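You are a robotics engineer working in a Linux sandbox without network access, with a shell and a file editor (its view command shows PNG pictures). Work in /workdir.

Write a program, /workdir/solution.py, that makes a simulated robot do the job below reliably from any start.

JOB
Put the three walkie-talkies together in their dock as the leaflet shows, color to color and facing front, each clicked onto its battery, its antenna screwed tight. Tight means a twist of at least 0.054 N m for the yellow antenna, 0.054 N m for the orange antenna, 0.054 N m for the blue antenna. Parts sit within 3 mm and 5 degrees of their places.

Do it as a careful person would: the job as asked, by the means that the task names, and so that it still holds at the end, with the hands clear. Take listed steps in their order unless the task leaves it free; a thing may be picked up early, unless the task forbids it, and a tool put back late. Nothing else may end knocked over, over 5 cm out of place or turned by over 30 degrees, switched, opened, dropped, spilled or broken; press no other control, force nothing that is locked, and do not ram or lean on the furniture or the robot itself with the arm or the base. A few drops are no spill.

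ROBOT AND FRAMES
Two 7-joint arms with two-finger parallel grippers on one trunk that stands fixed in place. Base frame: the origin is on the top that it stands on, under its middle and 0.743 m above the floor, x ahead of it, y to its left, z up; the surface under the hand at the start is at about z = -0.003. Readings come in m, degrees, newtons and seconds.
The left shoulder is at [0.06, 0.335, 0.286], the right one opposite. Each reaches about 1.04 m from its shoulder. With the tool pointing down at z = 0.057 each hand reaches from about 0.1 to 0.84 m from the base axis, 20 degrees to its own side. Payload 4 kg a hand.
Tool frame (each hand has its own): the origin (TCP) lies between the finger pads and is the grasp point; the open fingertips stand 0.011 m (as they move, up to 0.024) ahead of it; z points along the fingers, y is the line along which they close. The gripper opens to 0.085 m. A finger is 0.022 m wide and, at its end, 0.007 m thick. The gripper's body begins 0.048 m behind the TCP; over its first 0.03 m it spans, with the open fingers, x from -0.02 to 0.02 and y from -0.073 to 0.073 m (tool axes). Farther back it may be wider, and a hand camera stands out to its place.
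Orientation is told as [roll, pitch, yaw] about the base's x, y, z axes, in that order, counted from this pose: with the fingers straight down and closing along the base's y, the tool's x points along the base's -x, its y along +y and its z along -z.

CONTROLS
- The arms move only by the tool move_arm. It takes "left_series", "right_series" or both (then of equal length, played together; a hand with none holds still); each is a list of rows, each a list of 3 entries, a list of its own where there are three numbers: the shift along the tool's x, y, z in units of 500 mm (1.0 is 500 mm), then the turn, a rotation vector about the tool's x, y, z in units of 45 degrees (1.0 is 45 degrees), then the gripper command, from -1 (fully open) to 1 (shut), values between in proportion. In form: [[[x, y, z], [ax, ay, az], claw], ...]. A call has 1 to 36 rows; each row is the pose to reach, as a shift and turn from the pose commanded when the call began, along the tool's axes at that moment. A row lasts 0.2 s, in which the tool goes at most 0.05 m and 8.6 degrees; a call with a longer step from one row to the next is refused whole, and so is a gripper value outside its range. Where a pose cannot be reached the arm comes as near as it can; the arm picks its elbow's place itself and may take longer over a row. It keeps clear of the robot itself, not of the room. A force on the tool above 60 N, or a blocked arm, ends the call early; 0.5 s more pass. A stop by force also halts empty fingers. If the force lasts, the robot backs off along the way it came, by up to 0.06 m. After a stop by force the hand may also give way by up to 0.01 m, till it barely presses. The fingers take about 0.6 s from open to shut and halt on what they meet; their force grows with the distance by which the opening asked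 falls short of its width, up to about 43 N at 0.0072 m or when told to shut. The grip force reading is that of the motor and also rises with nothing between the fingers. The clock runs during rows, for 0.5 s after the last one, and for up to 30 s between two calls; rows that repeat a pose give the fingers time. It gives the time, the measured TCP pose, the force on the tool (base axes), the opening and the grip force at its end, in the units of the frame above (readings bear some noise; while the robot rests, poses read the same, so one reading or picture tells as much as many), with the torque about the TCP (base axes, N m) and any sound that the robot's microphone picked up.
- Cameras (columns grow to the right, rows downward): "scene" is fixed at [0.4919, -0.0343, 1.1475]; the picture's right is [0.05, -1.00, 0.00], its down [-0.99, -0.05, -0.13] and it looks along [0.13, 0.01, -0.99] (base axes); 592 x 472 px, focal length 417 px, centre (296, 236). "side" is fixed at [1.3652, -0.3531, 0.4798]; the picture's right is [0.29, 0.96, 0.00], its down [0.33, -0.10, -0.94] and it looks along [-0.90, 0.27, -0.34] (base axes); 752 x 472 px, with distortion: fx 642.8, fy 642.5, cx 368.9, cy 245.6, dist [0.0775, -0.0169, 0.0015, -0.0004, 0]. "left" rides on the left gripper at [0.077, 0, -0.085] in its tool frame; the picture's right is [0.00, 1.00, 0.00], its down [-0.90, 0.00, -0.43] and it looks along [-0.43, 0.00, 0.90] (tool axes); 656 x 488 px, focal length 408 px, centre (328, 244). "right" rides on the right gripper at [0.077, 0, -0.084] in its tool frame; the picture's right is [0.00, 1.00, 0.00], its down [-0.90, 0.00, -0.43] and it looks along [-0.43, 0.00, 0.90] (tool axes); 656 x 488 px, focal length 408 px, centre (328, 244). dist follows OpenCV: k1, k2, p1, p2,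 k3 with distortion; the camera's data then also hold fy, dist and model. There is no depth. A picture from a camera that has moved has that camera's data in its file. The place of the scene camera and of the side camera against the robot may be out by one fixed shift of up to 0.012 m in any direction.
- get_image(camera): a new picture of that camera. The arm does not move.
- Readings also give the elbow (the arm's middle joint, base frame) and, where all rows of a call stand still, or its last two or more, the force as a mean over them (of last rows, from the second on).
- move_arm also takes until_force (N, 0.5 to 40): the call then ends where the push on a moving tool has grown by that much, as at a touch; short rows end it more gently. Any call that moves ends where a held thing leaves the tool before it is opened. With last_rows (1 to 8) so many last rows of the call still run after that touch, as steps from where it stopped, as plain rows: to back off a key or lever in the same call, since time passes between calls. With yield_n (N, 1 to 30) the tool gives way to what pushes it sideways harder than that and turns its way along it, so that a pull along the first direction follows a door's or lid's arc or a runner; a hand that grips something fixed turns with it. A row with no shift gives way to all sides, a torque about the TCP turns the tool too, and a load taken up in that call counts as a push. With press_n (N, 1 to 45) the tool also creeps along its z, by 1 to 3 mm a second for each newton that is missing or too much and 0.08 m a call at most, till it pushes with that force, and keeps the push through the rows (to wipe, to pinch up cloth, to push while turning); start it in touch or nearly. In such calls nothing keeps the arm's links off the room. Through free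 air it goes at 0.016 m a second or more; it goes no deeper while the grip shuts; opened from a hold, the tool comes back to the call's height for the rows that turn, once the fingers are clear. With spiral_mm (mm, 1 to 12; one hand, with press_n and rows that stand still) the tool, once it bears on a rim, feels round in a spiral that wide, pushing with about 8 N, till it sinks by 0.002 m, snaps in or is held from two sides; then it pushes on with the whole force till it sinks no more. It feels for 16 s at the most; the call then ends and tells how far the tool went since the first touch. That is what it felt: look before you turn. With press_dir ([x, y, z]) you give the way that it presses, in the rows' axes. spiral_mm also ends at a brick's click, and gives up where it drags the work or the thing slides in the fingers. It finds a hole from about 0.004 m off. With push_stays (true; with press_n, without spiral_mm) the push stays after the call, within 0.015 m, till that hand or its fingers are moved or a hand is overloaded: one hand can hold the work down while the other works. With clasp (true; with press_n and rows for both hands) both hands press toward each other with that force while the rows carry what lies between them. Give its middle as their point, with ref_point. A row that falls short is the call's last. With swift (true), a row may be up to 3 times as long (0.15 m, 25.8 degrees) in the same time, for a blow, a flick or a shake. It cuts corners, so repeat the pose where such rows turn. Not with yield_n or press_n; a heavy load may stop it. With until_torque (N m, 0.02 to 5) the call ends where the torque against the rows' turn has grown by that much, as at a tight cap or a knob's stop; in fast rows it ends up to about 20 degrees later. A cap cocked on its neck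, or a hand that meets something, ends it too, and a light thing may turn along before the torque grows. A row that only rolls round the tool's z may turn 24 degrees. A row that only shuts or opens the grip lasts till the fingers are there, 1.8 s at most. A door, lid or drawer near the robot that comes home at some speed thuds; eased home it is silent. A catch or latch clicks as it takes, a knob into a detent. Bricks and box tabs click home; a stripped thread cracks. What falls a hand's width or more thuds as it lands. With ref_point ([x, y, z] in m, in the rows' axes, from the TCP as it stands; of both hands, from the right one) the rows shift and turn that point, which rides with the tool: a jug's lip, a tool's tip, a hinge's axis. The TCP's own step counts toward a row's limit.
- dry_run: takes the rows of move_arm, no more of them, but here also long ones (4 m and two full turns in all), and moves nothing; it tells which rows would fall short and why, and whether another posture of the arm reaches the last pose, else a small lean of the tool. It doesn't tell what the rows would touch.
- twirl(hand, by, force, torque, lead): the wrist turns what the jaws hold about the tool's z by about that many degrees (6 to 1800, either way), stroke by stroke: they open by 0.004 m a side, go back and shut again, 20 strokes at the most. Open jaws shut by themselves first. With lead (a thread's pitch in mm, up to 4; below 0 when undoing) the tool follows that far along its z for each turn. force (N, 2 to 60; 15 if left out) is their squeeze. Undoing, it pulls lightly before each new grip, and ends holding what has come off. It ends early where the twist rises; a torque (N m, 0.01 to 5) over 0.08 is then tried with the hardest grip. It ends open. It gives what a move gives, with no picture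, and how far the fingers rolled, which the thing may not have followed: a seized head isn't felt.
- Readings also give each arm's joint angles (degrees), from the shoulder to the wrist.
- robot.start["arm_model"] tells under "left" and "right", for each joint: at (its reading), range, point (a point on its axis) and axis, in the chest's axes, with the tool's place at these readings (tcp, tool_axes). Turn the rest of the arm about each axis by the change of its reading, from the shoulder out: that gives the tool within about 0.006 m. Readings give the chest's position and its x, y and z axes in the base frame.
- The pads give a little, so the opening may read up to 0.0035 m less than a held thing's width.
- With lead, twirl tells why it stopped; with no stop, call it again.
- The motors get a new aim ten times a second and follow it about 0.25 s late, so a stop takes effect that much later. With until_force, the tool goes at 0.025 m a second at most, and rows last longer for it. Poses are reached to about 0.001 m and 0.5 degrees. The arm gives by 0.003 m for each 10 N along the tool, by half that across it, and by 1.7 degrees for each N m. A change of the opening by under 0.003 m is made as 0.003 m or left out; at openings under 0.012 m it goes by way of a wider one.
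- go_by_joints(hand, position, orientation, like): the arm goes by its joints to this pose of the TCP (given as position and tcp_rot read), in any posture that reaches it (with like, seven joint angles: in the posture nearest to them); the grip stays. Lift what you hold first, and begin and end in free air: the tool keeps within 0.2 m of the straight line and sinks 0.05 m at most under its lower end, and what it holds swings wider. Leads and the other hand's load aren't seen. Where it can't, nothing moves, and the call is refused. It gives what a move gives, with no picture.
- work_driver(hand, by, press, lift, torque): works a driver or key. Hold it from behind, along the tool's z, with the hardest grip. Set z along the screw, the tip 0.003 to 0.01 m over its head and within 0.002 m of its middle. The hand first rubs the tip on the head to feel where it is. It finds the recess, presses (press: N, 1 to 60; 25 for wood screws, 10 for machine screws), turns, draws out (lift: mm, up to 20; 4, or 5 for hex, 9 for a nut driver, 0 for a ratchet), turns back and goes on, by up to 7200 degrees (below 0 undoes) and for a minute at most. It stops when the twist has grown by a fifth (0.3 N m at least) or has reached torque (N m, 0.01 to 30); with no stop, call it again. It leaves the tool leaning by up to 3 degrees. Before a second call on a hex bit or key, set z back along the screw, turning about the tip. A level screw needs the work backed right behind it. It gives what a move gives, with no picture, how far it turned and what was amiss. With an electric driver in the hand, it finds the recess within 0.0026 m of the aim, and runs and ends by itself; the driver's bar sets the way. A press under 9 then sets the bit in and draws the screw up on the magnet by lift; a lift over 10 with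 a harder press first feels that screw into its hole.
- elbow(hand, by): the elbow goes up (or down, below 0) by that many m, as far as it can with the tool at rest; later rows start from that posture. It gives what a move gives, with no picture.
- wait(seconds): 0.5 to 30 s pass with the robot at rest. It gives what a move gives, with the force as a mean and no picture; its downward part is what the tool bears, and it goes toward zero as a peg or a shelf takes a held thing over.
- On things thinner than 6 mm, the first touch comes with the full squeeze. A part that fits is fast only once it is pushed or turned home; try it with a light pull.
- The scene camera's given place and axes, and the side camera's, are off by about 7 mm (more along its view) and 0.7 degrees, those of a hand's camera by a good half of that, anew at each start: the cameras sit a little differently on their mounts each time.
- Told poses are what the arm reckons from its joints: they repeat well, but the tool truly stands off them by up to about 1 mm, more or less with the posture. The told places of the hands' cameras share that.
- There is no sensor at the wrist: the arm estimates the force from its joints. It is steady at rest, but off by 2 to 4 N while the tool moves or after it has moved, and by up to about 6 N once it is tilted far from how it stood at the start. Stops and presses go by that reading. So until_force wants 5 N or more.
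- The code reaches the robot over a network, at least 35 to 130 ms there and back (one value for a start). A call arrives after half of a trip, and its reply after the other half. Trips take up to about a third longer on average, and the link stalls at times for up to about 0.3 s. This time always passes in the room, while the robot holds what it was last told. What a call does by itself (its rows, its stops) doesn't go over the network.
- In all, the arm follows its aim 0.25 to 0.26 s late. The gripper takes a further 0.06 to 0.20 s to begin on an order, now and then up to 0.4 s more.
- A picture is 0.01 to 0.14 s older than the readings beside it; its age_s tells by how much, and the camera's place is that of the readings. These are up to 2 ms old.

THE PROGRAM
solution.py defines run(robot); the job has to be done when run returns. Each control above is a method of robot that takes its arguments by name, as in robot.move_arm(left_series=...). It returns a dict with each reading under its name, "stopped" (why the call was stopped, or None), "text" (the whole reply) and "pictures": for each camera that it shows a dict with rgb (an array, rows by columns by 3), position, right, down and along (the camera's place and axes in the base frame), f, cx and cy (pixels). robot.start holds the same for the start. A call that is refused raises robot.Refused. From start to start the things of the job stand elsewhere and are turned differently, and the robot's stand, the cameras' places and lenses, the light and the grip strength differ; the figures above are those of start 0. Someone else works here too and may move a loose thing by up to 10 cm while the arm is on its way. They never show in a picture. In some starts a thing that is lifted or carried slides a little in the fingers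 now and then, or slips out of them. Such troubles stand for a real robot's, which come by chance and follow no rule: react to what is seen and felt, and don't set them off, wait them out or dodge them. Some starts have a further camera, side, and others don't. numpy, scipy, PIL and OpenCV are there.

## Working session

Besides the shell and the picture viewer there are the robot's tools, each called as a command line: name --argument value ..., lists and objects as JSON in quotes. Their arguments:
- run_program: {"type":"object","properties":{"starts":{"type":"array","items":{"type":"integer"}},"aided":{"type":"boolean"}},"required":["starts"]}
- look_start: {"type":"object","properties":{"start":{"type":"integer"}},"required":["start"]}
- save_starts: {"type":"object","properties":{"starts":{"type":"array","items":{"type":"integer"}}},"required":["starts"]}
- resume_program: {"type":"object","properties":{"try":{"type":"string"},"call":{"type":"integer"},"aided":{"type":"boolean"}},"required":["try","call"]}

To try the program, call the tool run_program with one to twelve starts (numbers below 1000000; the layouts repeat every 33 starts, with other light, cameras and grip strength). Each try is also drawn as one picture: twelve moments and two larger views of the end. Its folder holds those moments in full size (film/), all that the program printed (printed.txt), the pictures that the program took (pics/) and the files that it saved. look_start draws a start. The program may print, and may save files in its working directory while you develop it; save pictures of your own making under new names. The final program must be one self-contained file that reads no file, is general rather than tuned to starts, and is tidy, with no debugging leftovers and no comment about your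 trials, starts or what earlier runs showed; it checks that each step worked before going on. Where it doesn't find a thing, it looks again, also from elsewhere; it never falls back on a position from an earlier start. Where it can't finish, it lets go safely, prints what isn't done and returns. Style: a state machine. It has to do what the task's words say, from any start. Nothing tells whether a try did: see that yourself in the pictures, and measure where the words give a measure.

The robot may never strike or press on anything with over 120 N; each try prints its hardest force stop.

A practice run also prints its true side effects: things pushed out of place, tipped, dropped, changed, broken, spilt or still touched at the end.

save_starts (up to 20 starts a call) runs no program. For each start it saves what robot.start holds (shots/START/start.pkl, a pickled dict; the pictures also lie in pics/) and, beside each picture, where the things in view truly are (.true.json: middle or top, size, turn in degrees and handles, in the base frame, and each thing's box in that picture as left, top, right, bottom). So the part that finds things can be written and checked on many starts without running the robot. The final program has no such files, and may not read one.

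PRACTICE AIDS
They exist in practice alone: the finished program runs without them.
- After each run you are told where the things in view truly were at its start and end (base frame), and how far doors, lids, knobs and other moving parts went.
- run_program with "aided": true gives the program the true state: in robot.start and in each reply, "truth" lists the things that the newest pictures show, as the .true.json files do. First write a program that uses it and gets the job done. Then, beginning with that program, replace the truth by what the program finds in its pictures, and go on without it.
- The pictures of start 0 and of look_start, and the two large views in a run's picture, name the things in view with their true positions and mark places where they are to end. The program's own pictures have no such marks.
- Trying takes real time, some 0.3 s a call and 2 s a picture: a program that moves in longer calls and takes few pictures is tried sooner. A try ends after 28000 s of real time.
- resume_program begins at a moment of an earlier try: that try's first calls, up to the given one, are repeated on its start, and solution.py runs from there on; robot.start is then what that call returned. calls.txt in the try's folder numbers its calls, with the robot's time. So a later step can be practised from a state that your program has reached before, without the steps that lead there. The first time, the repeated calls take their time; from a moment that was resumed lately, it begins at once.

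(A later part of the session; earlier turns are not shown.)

```bash
cd /workdir; f=runs/020_start23/dbg.txt; n=$(grep -n "blue antenna does not get" $f | head -1 | cut -d: -f1); sed -n "$((n-22)),$((n+8))p" $f | sed 's/ F \[.*Mz [^ ]*//' | dev/c 170; echo; n=$(grep -n "arm was blocked" $f | head -1 | cut -d: -f1); sed -n "$((n-12)),$((n+16))p" $f | sed 's/ F \[.*Mz [^ ]*//' | dev/c 170
```

```text
376 . 258 move_ r 2 [365.3 -32.4 239.1] j [ 16 26 -42 94 20 68 52] op 0.0104 36.9 
376 pic 259 0.2s dock True sh 0.48 g 0.92 err[-0. -0.4 0.4] yaw -0 tilt 0/0
376 held g 0.60 moved [-0.9 1.4 0.1 1.6 0.9 -0. ] err[-4. 11.5 17.6] yaw 0 tilt 2/10 prior err[-4.3 11.9 17.5] yaw 0 tilt 0/10
377 . 260 move_ r 1 [365.9 -34.7 236.7] j [ 14 25 -43 95 18 66 54] op 0.0104 36.8 
378 . 261 move_ r 5 [366.1 -33.8 236.7] j [ 14 25 -43 95 18 66 54] op 0.0104 37.1 STOP stopped in (right hand): the force on the tool changed by as muc 
379 . 262 move_ r 5 [365.8 -32.8 236.3] j [ 14 26 -43 95 18 66 54] op 0.0104 37.5 STOP stopped in (right hand): the force on the tool changed by as muc 
379 proud 17.5
380 . 263 move_ r 1 [365.4 -33.3 243.2] j [ 14 25 -43 94 18 68 54] op 0.0104 36.9 
381 . 264 move_ r 2 [364.7 -33. 238. ] j [ 14 25 -43 95 18 67 54] op 0.0104 37.0 
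381 pic 265 0.2s dock True sh 0.48 g 0.92 err[ 0.1 -0.5 0.4] yaw -0 tilt 0/0
381 held g 0.52 moved [-0. -0. 3.9 -0. 0. -0. ] err[-5. 13.9 21.5] yaw 0 tilt 0/14 prior err[-5.1 14. 17.6] yaw 0 tilt 0/14
382 . 266 move_ r 1 [363.4 -33.2 233.7] j [ 15 26 -43 95 18 66 54] op 0.0104 36.9 
383 . 267 move_ r 5 [363.6 -34.1 209.1] j [ 15 27 -42 98 20 62 52] op 0.0104 37.4 
383 proud -5.8
384 . 268 move_ r 3 [363.1 -33.5 238.7] j [ 14 25 -43 95 18 67 54] op 0.0104 36.5 
385 . 269 move_ r 2 [364.9 -32.4 235. ] j [ 15 26 -42 95 18 67 54] op 0.0104 37.6 
385 pic 270 0.2s dock True sh 0.48 g 0.91 err[-0.2 -0.6 0.4] yaw -0 tilt 0/0
385 held g 0.45 moved [ 0.1 -0.2 -16. -0. 0. -0. ] err[-6. 15.4 4.5] yaw 0 tilt 0/18 prior err[-5.9 15.3 20.5] yaw 0 tilt 0/18
386 . 271 move_ r 1 [366.7 -31.2 248.4] j [ 14 25 -43 93 18 69 55] op 0.0104 36.6 
388 . 272 move_ r 5 [365.7 -30.7 225.2] j [ 15 26 -42 96 19 65 53] op 0.0104 36.8 
388 proud -5.6
389 . 273 move_ r 3 [365.3 -29.9 255.2] j [ 15 25 -43 92 17 70 54] op 0.0104 37.2 
389 PRINT The blue antenna does not get into its seat; it is set down and taken anew.
389 == PUT_AWAY antenna blue
389 == SET_DOWN antenna blue
395 . 275 move_ r 23 [482.1 22.3 101.1] j [ 40 44 0 81 0 55 -69] op 0.0104 37.3 
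395 pic 276 0.1s dock False sh 0.25 g 0.81 err[-0.2 -0.6 0.4] yaw -0 tilt 0/0
395 held g 0.29 moved [-0. 0. -0.3 -0. -0. 0. ] err[13.3 -9.6 4.4] yaw 0 tilt 0/18 prior err[13.4 -9.6 4.6] yaw 0 tilt 0/18
396 . 277 move_ r 1 [483.4 21.9 99. ] j [ 40 44 0 81 0 55 -70] op 0.0104 37.1 
398 . 278 move_ r 6 [482.9 21.9 81. ] j [ 40 45 0 82 1 52 -71] op 0.01 36.9 STOP stopped in (right hand): the force on the tool changed by as muc 
398 proud 4.4

661 . 407 move_ r 1 [ 489.7 -152. 190.6] j [ 1 32 -33 92 19 62 53] op 0.0148 22.0 
662 . 408 move_ r 3 [ 489.8 -151.7 190.8] j [ 5 30 -27 92 15 61 32] op 0.0144 21.7 
663 . 409 move_ r 1 [ 489.7 -151.7 190.4] j [ 5 30 -27 92 15 61 32] op 0.0237 0.0 
663 stroke 25 twist 0.27 (0.186, -129.0, 0) (0.112, 135.0, 0)
663 PRINT The yellow antenna holds a twist of 0.20 N m.
663 == CHECK antenna yellow
665 . 410 move_ r 6 [ 490.3 -151.2 270.2] j [ 4 26 -28 83 12 74 35] op 0.0237 0.1 
665 pic 411 0.1s dock True sh 0.42 g 0.91 err[-0.1 0. 0.4] yaw -1 tilt 0/0
665 is_seated antenna yellow True sh 1.01 g 0.89 err[-0.6 -0.2 0.4] yaw 0 tilt 0/0
665 == CHOOSE antenna yellow
665 plan 1.8s blue antenna ('5.21', 'right', (270, -30), False)
665 == PICK antenna blue
671 . 413 move_ r 16 [543.5 -25.3 80.1] j [ 0 86 -51 34 0 100 116] op 0.0237 0.1 STOP stopped in (right hand): the arm was blocked (upper arm on some 
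671 PRINT pick: the right arm was stopped: stopped in (right hand): the arm was blocked (upper arm on something outside); the commanded pose is now the measured one
671 == RECOVER antenna blue
671 == CHOOSE antenna blue
671 plan 1.8s blue antenna ('6.81', 'right', (270, -30), False)
671 == PICK antenna blue
674 . 414 elbow r 0 [543.6 -25.2 80.3] j [ 6 80 -19 35 -28 103 127] op 0.0237 0.0 
676 . 416 move_ r 6 [543. -26.1 54.6] j [ 6 83 -18 34 -29 102 129] op 0.0237 0.0 
676 pic 417 0.2s dock False sh 0.15 g 0.74 err[-0.1 0. 0.4] yaw -1 tilt 0/0
676 exp blue antenna g 0.88 m 0 err[-0.1 -0.5 3.4] yaw 0 tilt 90/90
677 . 418 move_ r 1 [541.7 -23. 50.5] j [ 6 83 -18 34 -29 101 129] op 0.0237 0.1 
681 . 419 move_ r 14 [496.9 13.4 16.7] j [ 8 81 -19 48 -29 90 132] op 0.0237 0.0 
682 . 420 move_ r 1 [497.2 13.4 17.1] j [ 8 81 -19 48 -29 90 132] op 0.0144 37.0 
683 . 421 move_ r 3 [497.2 13.5 40.8] j [ 8 79 -19 49 -29 91 131] op 0.0144 36.7 
683 == INSERT antenna blue
689 . 423 move_ r 23 [351.2 -24.7 246.3] j [ 72 16 5 109 35 56 79] op 0.0144 37.8 
689 pic 424 0.2s dock True sh 0.19 g 0.94 err[-0.6 1. 0.4] yaw -0 tilt 0/0
```

View /workdir/runs/020_start23/film.png

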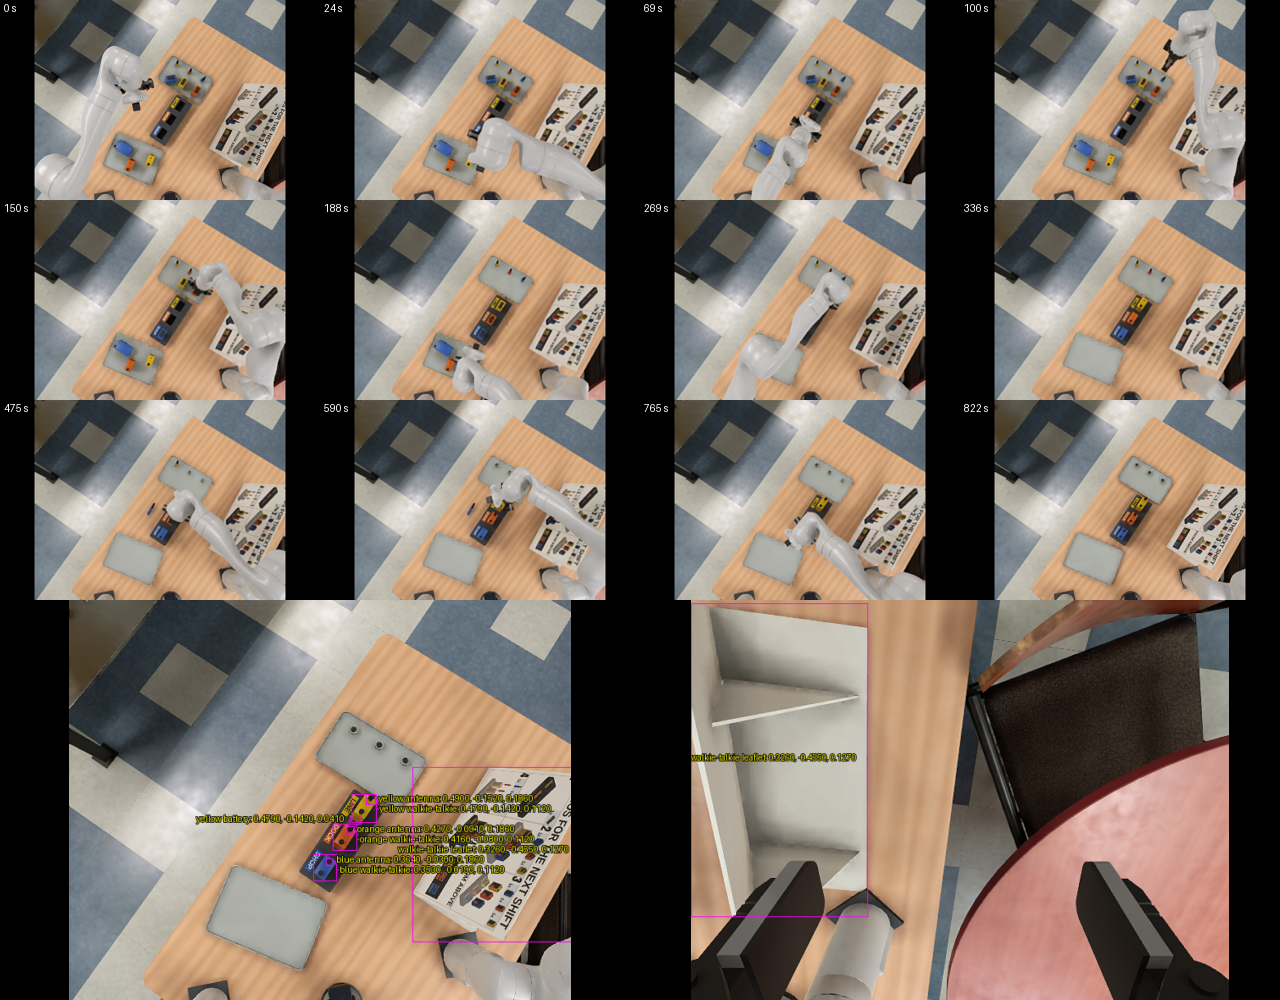

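```bash
cd /workdir; f=runs/020_start23/dbg.txt; n=$(grep -n "== INSERT antenna blue" $f | head -1 | cut -d: -f1); sed -n "$((n-2)),$((n+14))p" $f | sed 's/ j \[.*Mz [^ ]*//' | dev/c 150; echo; f=runs/020_start6/dbg.txt; n=$(grep -n "not between the fingers" $f | head -1 | cut -d: -f1); sed -n "$((n-22)),$((n+8))p" $f | sed 's/ F \[.*Mz [^ ]*//' | dev/c 150; grep -E "NO TRAVEL|dry " $f | dev/c 150 | awk 'NR%4==0' | head -24
```

```text
348 . 234 move_ r 1 [ 602.9 -298.4 40.1] op 0.0144 37.0 
349 . 235 move_ r 3 [ 602.5 -298.4 64.4] op 0.0144 36.7 
349 == INSERT antenna blue
357 . 237 move_ r 36 [354.4 -90.7 212.6] op 0.0104 36.7 
359 . 238 move_ r 6 [366.7 -27.7 251.4] op 0.0104 37.0 
359 pic 239 0.2s dock True sh 0.48 g 0.92 err[-0.1 -0.2 0.4] yaw -1 tilt 0/0
359 held g 0.47 moved [ 2.3 -4.4 -21.4 -2.6 -1.5 -0. ] err[-4.6 8. 24.4] yaw 0 tilt 3/4 prior err[-3.3 5.3 45.8] yaw 0 tilt 0/4
360 . 240 move_ r 3 [364.2 -29.4 236.7] op 0.0104 36.7 
360 pic 241 0.2s dock True sh 0.49 g 0.92 err[ 0.2 -0.5 0.4] yaw -0 tilt 0/0
360 held g 0.70 moved [-0.3 0.3 -9.2 0.5 0.3 -0. ] err[-4.9 9.4 15.4] yaw 0 tilt 1/7 prior err[-5.1 9.3 24.6] yaw 0 tilt 1/7
362 . 242 move_ r 1 [364.7 -32.3 237.1] op 0.0104 36.7 
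363 . 243 move_ r 5 [365.2 -31.5 236.9] op 0.0104 36.2 STOP stopped in (right hand): the force on the tool changed by as muc 
364 . 244 move_ r 5 [365.2 -32.2 237. ] op 0.0104 37.0 STOP stopped in (right hand): the force on the tool changed by as muc 
364 proud 15.4
365 . 245 move_ r 1 [363.9 -32.1 245.1] op 0.0104 36.9 
366 . 246 move_ r 2 [365.5 -32. 241.7] op 0.0104 36.9 
366 pic 247 0.2s dock True sh 0.48 g 0.92 err[ 0. -0.5 0.4] yaw -0 tilt 0/0

420 == INSERT antenna yellow
423 . 238 move_ l 14 [178.3 186.3 246.7] j [ 45 -13 -4 129 -1 64 -62] op 0.0148 38.8 
423 pic 239 1.0s dock True sh 0.40 g 0.88 err[-3.9 -0. -1.2] yaw 1 tilt 0/0
423 held g 0.98 moved [ 0. 0. -0.2 -0. -0. -0. ] err[-1. 0.2 -2. ] yaw 0 tilt 0/1 prior err[-1. 0.2 -1.8] yaw 0 tilt 0/1
426 . 240 move_ l 4 [175.7 186.6 206.3] j [ 45 -10 -5 136 -1 54 -64] op 0.0148 39.3 
426 pic 241 0.7s dock True sh 0.37 g 0.87 err[-3.8 -0.3 -1.2] yaw 1 tilt 0/0
426 held g 0.99 moved [ 1. 0. 0.1 -0. -1.3 0. ] err[-1.5 0.6 -2.4] yaw 0 tilt 2/0 prior err[-1.6 0.5 -2.4] yaw 0 tilt 0/0
427 . 242 move_ l 1 [175.1 186.5 204.5] j [ 44 -9 -4 135 -2 54 -61] op 0.0148 38.3 
429 . 243 move_ l 5 [176.3 186. 191.6] j [ 44 -7 -4 137 -2 50 -61] op 0.0148 38.7 STOP stopped in (left hand): the force on the tool changed by as muc
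430 . 244 move_ l 3 [176.2 186.3 191.6] j [ 44 -7 -4 137 -2 50 -61] op 0.0148 38.8 STOP stopped in (left hand): the force on the tool changed by as mu
430 proud 5.1
431 . 245 move_ l 2 [175.6 187.3 210.6] j [ 44 -10 -4 135 -2 55 -60] op 0.0148 38.4 
432 . 246 move_ l 2 [175.1 185.9 206.5] j [ 44 -9 -4 135 -2 54 -61] op 0.0148 38.7 
432 pic 247 0.7s dock True sh 0.39 g 0.86 err[-3.8 0. -1.2] yaw 1 tilt 0/0
432 held g 0.91 moved [-0. -0. 0. 0. 0. 0.] err[-1.2 0.8 -2.1] yaw 0 tilt 0/2 prior err[-1.2 0.8 -2.2] yaw 0 tilt 0/2
434 . 248 move_ l 1 [175.8 187.1 204.6] j [ 44 -9 -4 136 -2 54 -60] op 0.0148 38.6 
436 . 249 move_ l 5 [176. 186.7 191.2] j [ 44 -7 -4 137 -2 50 -60] op 0.0148 38.9 STOP stopped in (left hand): the force on the tool changed by as muc
436 proud 4.7
437 . 250 move_ l 1 [175.9 186.7 191.1] j [ 44 -7 -5 137 -2 51 -61] op 0.0263 0.1 
437 == SCREW antenna yellow
438 . 251 move_ l 1 [174.6 186.7 187.1] j [ 44 -7 -6 138 -1 49 -66] op 0.0263 0.1 HEARD thud
439 . 252 move_ l 1 [174.6 186.7 187. ] j [ 44 -7 -6 138 -1 49 -66] op 0.0086 0.1 
439 PRINT screw: the antenna is not between the fingers
439 == RECOVER antenna yellow
440 . 253 move_ l 5 [174.2 187.2 257.4] j [ 43 -15 -6 128 -2 66 -65] op 0.0086 0.0 
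440 == CHOOSE antenna yellow
440 == SCREW antenna yellow
442 . 254 move_ l 5 [173.9 187.6 327.8] j [ 42 -18 -6 117 -2 81 -64] op 0.0086 0.1 
444 . 256 move_ l 4 [175.2 186.7 255.4] j [ 43 -14 -6 128 -2 66 -66] op 0.0238 0.1 
444 pic 257 0.6s dock True sh 0.47 g 0.80 err[-3.7 -0.1 -1.2] yaw 1 tilt 0/0
444 is_seated antenna yellow False sh 1.00 g 0.35 err[ 54.1 -54.4 183.8] yaw 0 tilt 0/90
395 NO TRAVEL right [-145.7 290.2 96.4] [668.8 108.6 58.7 -0. 71.7 -32.6] 0.1s
401 NO TRAVEL right [-129.4 277. 96.4] [651.5 107.6 55.8 -0. 68.3 146.4] 0.1s
```

```bash
cd /workdir && wc -l dev/src/*.py dev/hook.py
```

```text
  117 dev/src/00_head.py
   86 dev/src/10_shapes.py
  265 dev/src/20_vision.py
  213 dev/src/30_finding.py
  184 dev/src/40_arm.py
  171 dev/src/50_scene.py
   97 dev/src/60_plan.py
  153 dev/src/70_hands.py
  356 dev/src/80_job.py
   83 dev/hook.py
 1725 total
```

```bash
cd /workdir && cat dev/src/80_job.py
```

```text
# ---------------------------------------------------------------- the job

State = Enum("State", "CLEAR_VIEW FIND_DOCK FIND_LEAFLET CALIBRATE SURVEY CHOOSE SEARCH EXAMINE PICK "
                      "SET_DOWN INSERT CLICK SCREW CHECK RECOVER PUT_AWAY INSPECT WITHDRAW DONE")

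# Wrist roll, distance and lean of the views of the dock that show how a hand's camera is mounted.
CALIBRATION_VIEWS = ((100, 0.28, (0, 0, 0)), (50, 0.21, (15, 0, 0)), (0, 0.26, (0, 22, 0)),
                     (-50, 0.21, (-15, 0, 0)), (-100, 0.19, (0, 0, 0)))
# How far above its seat a part meets the rim, and how far it rests before it is fastened.
RIM = {"battery": POCKET_DEPTH, "radio": PLUG_HEIGHT, "antenna": 0.009}
FIRST_REST = {"battery": 0.0, "radio": 0.0015, "antenna": 0.002}
AIMS = ((0, 0), (0, 0), (0.002, 0), (-0.002, 0), (0, 0.002), (0, -0.002))
SURE_MARGIN = 70e-6
CLICK_FORCE = 50
# Turns, opening asked, and the twist (N m) to be read after them. The fingers slip on a tight antenna.
SCREWING_ROUNDS = ((THREAD_TURNS + 0.1, 0.009, 0.11), (0.7, 0.009, 0.1), (1.5, 0.0, 0.085))
MOST_SETBACKS = 10


class Job:
    """The state machine: each state is the method of its name, which returns the next state."""

    def __init__(self, robot):
        self.robot, self.hands = robot, Hands(robot)
        self.scene = self.hands.scene
        self.arms, self.key, self.hop = [], None, None
        self.finished, self.abandoned = set(), set()
        self.setbacks, self.grasps_tried = Counter(), defaultdict(list)

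    def run(self):
        state = State.CLEAR_VIEW
        while state is not State.DONE:
            try:
                state = getattr(self, state.name.lower())()
            except (Setback, self.robot.Refused) as setback:
                print(f"{state.name.lower()}: {setback}")
                state = self.after_setback(state, setback)
        missing = [f"{colour} {kind}" for kind, colour in PARTS if (kind, colour) not in self.finished]
        print(f"Not done: {', '.join(missing)}." if missing else "All three walkie-talkies are assembled.")

    def after_setback(self, state, setback):
        if state is State.WITHDRAW:
            return State.DONE
        self.setbacks[self.key] += 1
        if self.setbacks[self.key] >= MOST_SETBACKS:
            if self.key is None or self.setbacks[self.key] > MOST_SETBACKS + 3:
                return State.WITHDRAW
            self.abandoned.add(self.key)
        return State.FIND_DOCK if isinstance(setback, DockMoved) else State.RECOVER

    def observe(self, target, distance, dislike=None):
        view = self.hands.look(target, distance, self.arms, dislike=dislike)
        if view:
            self.scene.notice(view)
        return view

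    # -- getting to know the scene

    def clear_view(self):
        self.hands.park_both()
        return State.FIND_DOCK

    def find_dock(self):
        cameras = [name for name in self.robot.start["pictures"] if name in ("scene", "side")]
        hints = sorted((spot_dock(self.hands.photo(name)) for name in cameras), key=lambda hint: -hint[0])
        places = [dock.middle for dock in [self.scene.dock, *(hint[1] for hint in hints)] if dock]
        places += [np.array([x, y, 0]) for x in (0.45, 0.75, 0.2) for y in (0, 0.35, -0.35)]
        for place in places:
            for _ in range(2):
                view = self.hands.look(place, 0.5, self.arms or self.hands.arms)
                score, dock = spot_dock(view) if view else (0, None)
                if score < 0.4:
                    break
                if self.scene.accept_dock(view, dock):
                    return State.SURVEY if self.arms else State.FIND_LEAFLET
                place = dock.middle
        print("The dock was not found within reach.")
        return State.WITHDRAW

    def find_leaflet(self):
        scene, points = self.scene, np.zeros((0, 3))
        places = [scene.beside_dock(x, y) for y in (0.12, 0.3, -0.2) for x in (-0.25, 0.25)]
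        for _ in range(6):
            place = places.pop(0)
            views = [self.hands.look(place + side * scene.dock.pose[:3, 0], 0.5, self.hands.arms)
                     for side in (0.035, -0.035)]
            if all(views):
                points = np.vstack([points, common_points(*views)])
            seen_before = scene.leaflet
            scene.leaflet, doubt = spot_leaflet(points, scene.level)
            if scene.leaflet and (doubt < 0.06 or seen_before):
                scene.fence_leaflet(doubt)
                break
            if scene.leaflet:
                places.insert(0, scene.leaflet.pose[:3, 3] + Z * 0.03)
        scene.headroom = 0.112
        return State.CALIBRATE

    def calibrate(self):
        """Fit the dock and each hand camera's mounting and white to views from all round."""
        dock, self.arms = self.scene.dock, []
        for arm in sorted(self.hands.arms, key=lambda arm: arm is not self.hands.arm):
            way_round = np.copysign(DEG, arm.posture(arm.pose).roll)
            views = [self.hands.look(dock.pose[:3, 3], distance, [arm], lean,
                                     lambda poses: 3 * np.abs(arm.posture(poses).roll - roll * way_round))
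                     for roll, distance, lean in CALIBRATION_VIEWS]
            if calibrate_camera(arm, [view for view in views if view], dock):
                self.arms.append(arm)
        if not self.arms:
            raise DockMoved("neither hand gets good views of the dock")
        return State.SURVEY

    def survey(self):
        places = [self.scene.beside_dock(x, y) for x, y in ((-0.29, -0.05), (0, 0.08), (0.29, -0.05))]
        for place in sorted(places, key=lambda place: np.linalg.norm(place - self.hands.arm.shoulder)):
            self.observe(place, 0.36)
        return State.CHOOSE

    # -- one part after the other

    def choose(self):
        """Take the handiest part of the leaflet's present step, far seats rather than near ones."""
        scene = self.scene
        due = [key for number, key in enumerate(PARTS) if key not in self.finished | self.abandoned
               and (number < 3 or PARTS[number - 3] in self.finished)]
        due = [scene.held.key] if scene.held else [key for key in due if key[0] == due[0][0]]
        if not due:
            return State.INSPECT
        for self.key in due:
            if self.key in self.abandoned:
                return State.PUT_AWAY
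            if self.key in scene.seated:
                return self.fastening()
        for self.key in [] if scene.held else PARTS:
            if self.key not in {*scene.loose, *scene.seated, *self.abandoned}:
                return State.SEARCH
        hops = [plan(scene, self.arms, scene.held or scene.loose[self.key], self.surcharge) for self.key in due]
        self.hop = min(filter(None, hops), default=self.hop, key=lambda hop: hop.cost - 3 * np.linalg.norm(
            scene.in_seat(hop.key).middle - scene.last_seen[self.key]))
        if not any(hops):
            if scene.held:
                return State.PUT_AWAY
            self.setbacks[self.key] += 3
            raise Setback(f"no hand can get at the {scene.loose.pop(self.key)}")
        self.key = self.hop.key
        return self.placing() if scene.held else State.PICK if self.is_sure() else State.EXAMINE

    def surcharge(self, arm, grasp):
        if self.scene.held:
            return 0 if arm is self.hop.arm and grasp.name == self.hop.grasp.name else np.inf
        tried = self.grasps_tried[self.key, arm]
        return 0.5 * (arm is not self.hands.arm) + 0.4 * len(tried) + 1.2 * tried.count(grasp.name)

    def is_sure(self):
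        votes = self.scene.loose[self.key].votes
        return self.key[0] == "antenna" or votes[0] - votes[1:].max() > SURE_MARGIN

    def placing(self):
        return State.INSERT if self.hop.stop is None else State.SET_DOWN

    def fastening(self):
        return {"battery": State.CHECK, "radio": State.CLICK, "antenna": State.SCREW}[self.key[0]]

    def search(self):
        """Look where the part or its like was last seen, then ever farther round the dock."""
        scene = self.scene
        seen = sorted(scene.last_seen, key=lambda key: (key != self.key, key[0] != self.key[0]))
        start = np.r_[scene.last_seen[seen[0]][:2], scene.level + 0.03] if seen else scene.dock.middle
        places = [scene.beside_dock(x, y) for x in (-0.44, -0.22, 0, 0.22, 0.44) for y in (-0.15, 0.05, 0.25)]
        places.sort(key=lambda place: np.linalg.norm(place - start))
        for place in [start, start, *places]:
            facing = self.hands.arm.pose[:3, 0]
            self.observe(place, 0.33, lambda poses: np.abs(poses[:, :3, 0] @ facing))
            if self.key in scene.loose:
                return State.CHOOSE
        print(f"The {Thing(*self.key)} is nowhere to be seen.")
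        self.abandoned.add(self.key)
        return State.CHOOSE

    def examine(self):
        """Look from several sides until it is plain which way round the part is."""
        for angle in (0, 50, -50, 90):
            part = self.scene.loose[self.key]
            side = turn(Z * angle * DEG)[:3, :3] @ part.pose[:3, 1 if part.pose[2, 2] > 0.7 else 0]
            self.observe(part.middle, 0.21, lambda poses: -3 * np.abs(poses[:, :3, 0] @ side))
            if self.key not in self.scene.loose or self.is_sure():
                return State.CHOOSE
        raise Setback(f"can't tell the front of the {self.scene.loose.pop(self.key)} from its back")

    def pick(self):
        _, key, arm, grasp, _ = self.hop
        planned = self.scene.loose[key].pose
        self.grasps_tried[key, arm].append(grasp.name)
        arm.asked_opening = grasp.width + FINGER_PLAY
        if not self.hands.travel(arm, planned @ grasp.pose @ shift(-Z * STAND_OFF)):
            raise Setback(f"the {arm.side} hand finds no way to the {self.scene.loose[key]}")
        self.scene.notice(self.hands.photo(), expected=key)
        part = self.scene.loose.get(key)
        if part is None or np.any(np.greater(gap(planned, part.pose), (0.008, 8 * DEG))):
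            self.grasps_tried[key, arm].pop()
            raise Setback(f"the {Thing(*key)} is not where it was")
        self.hands.take(part, grasp)
        return self.placing()

    def set_down(self):
        part = self.scene.held
        if (not self.hands.carry_over(self.hop.stop, 0.025)
                or abs(self.hands.lower_onto(self.hop.stop, 0.025)) > 0.009):
            self.scene.bad_spots.append(Block(self.hop.stop, part.core, part.core))
            raise Setback(f"the {part} can't be set down at the place chosen")
        self.hands.let_go()
        self.scene.loose[self.key] = part
        self.hands.arm.back_off()
        self.scene.notice(self.hands.photo(), expected=self.key)
        self.setbacks[self.key] += 0.5
        if self.setbacks[self.key] > MOST_SETBACKS:
            self.abandoned.add(self.key)
        return State.CHOOSE

    def insert(self):
        scene, part = self.scene, self.scene.held
        twist = np.eye(4)
        if part.kind == "antenna":
            seats = np.array([scene.in_seat(self.key).pose @ turn(Z * yaw * DEG) for yaw in range(0, 360, 10)])
            rolls = self.hop.arm.posture(seats @ self.hop.grasp.pose).roll
            costs = hold_costs(scene, [self.hop.arm], part, seats, [self.hop.grasp]).ravel()
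            twist = between(seats[0], seats[np.argmin(costs + np.abs(rolls + 70 * DEG))])

        def seat():
            return scene.in_seat(self.key).pose @ twist

        hands, hover = self.hands, RIM[part.kind] + 0.011
        for x, y in AIMS if hands.carry_over(seat(), hover + 0.04) else ():
            hands.move([hands.hand_for(seat(), hover)] * 2, stride=0.015)
            scene.notice(hands.photo())
            proud = hands.lower_onto(shift(scene.dock.pose[:3, :2] @ [x, y]) @ seat(), hover)
            if abs(proud - FIRST_REST[part.kind]) < 0.003:
                hands.let_go()
                scene.seated.add(self.key)
                return self.fastening()
            hands.move([shift(Z * (hover + 0.004 - proud)) @ hands.arm.pose], stride=0.01)
        print(f"The {part} does not get into its seat; it is set down and taken anew.")
        self.setbacks[self.key] += 3
        return State.PUT_AWAY

    def click(self):
        """Press on the radio's top with the fingertips, either side of knob and stud."""
        hands, radio = self.hands, self.scene.in_seat(self.key)
        hands.arm.back_off(0.05)
        spread = 0.013
        tips = np.array([shift([-0.002, 0, RADIO_HEIGHT + fingertip_lead(spread)]) @ turn(Z * yaw) @ TOOL_DOWN
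                         for yaw in (0, np.pi)])
        _, arm, tip = min(((arm.strain(radio.pose @ tip) + gap(arm.pose, radio.pose @ tip)[1] / 3
                            + (arm is not hands.arm), arm, tip) for arm in self.arms for tip in tips),
                          key=lambda option: option[0])
        arm.asked_opening = spread
        if not hands.travel(arm, shift(Z * 0.02) @ radio.pose @ tip):
            raise Setback(f"no hand gets over the {radio}")
        self.confirm_seated()
        top = self.scene.in_seat(self.key).pose @ tip
        if not arm.feel_toward(shift(-Z * 0.008) @ top) or gap(arm.pose, top)[0] > 0.005:
            raise Setback(f"the top of the {radio} is not at its height")
        clicked = "snap" in arm.heard or "click" in arm.heard
        for _ in range(12):
            if clicked or arm.force[2] > CLICK_FORCE or not arm.follow([arm.pose @ shift(Z * 0.002)]):
                break
            clicked = "snap" in arm.heard or "click" in arm.heard
        if not clicked:
            self.setbacks[self.key] += 3
            raise Setback(f"the {radio} was not heard to click")
        return State.CHECK

    def screw(self):
        """Turn the antenna down its thread, stroke by stroke, until it holds the twist."""
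        hands, antenna = self.hands, self.scene.in_seat(self.key)
        point = (antenna.pose @ grasps_of(antenna)[0].pose)[:3, 3]
        arm, run = max(((arm, roll_range(self.scene, arm, point, self.key)) for arm in self.arms),
                       key=lambda option: len(option[1]) + 6 * (option[0] is hands.arm))
        if len(run) < 4:
            raise Setback(f"no hand has room to turn the {antenna}")
        if gap(arm.pose, run[0])[0] > 0.015 or arm.pose[2, 2] > -0.9:
            hands.arm.back_off()
            arm.asked_opening = ANTENNA_WIDTH + FINGER_PLAY
            if not hands.travel(arm, shift(Z * STAND_OFF) @ run[0]):
                raise Setback(f"no hand gets over the {antenna}")
            self.confirm_seated()
        start = shift(self.scene.in_seat(self.key).middle - antenna.middle) @ run[0]
        angle = (len(run) - 1) * 10 * DEG
        for turns, opening, least in SCREWING_ROUNDS:
            for _ in range(int(np.ceil(turns * 2 * np.pi / angle))):
                hands.stroke(start, angle, opening)
            twist = np.mean([hands.stroke(start, min(angle, trial * DEG), opening) for trial in (52, 43, 34, 25)])
            if twist > least:
                print(f"The {antenna} holds a twist of {twist:.2f} N m.")
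                return State.CHECK
        self.setbacks[self.key] += 3
        raise Setback(f"the {antenna} does not get tight")

    def confirm_seated(self):
        view, part = self.hands.photo(), self.scene.in_seat(self.key)
        self.scene.notice(view)
        if not self.scene.is_seated(view, self.key):
            self.scene.seated.remove(self.key)
            raise Setback(f"the {part} is not in its seat")

    def check(self):
        self.hands.arm.back_off(0.08)
        self.confirm_seated()
        self.finished.add(self.key)
        return State.CHOOSE

    # -- setbacks and the end

    def recover(self):
        """Get clear of what the hand was at."""
        arm = self.hands.arm
        if self.scene.held:
            self.hands.move([shift(Z * 0.03) @ arm.pose], stride=0.01)
        elif clearance(arm.pose, hand_balls(arm.opening), self.scene.blocks()) < 0.008:
            if arm.asked_opening < arm.opening - 0.002:
                self.hands.let_go()
            arm.back_off()
        return State.CHOOSE if self.arms else State.FIND_DOCK

    def put_away(self):
        """Set the held part down on the table."""
        scene, part = self.scene, self.scene.held
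        stops = np.array([resting(part, face, yaw * DEG, spot, scene.level) for face in FACES
                          for spot in scene.free_spots(part.middle) for yaw in range(0, 360, 30)])
        costs = hold_costs(scene, [self.hop.arm], part, stops.reshape(-1, 4, 4), [self.hop.grasp])
        if np.isinf(costs).all():
            raise Setback(f"there is no place to set the {part} down")
        self.hop = self.hop._replace(stop=stops[costs.argmin()])
        return State.SET_DOWN

    def inspect(self):
        """Look at the whole dock from its front."""
        self.key, front = None, -self.scene.dock.pose[:3, 1]
        view = self.observe(self.scene.dock.middle + Z * 0.1, 0.32, lambda poses: -2 * poses[:, :3, 0] @ front)
        amiss = {key for key in self.finished if view and not self.scene.is_seated(view, key)}
        if amiss:
            self.finished -= amiss
            raise Setback(f"not in place: {', '.join(str(Thing(*key)) for key in amiss)}")
        return State.WITHDRAW

    def withdraw(self):
        if self.scene.held:
            self.hands.put_down_here()
        self.hands.park_both()
        return State.DONE


def run(robot):
    Job(robot).run()
```

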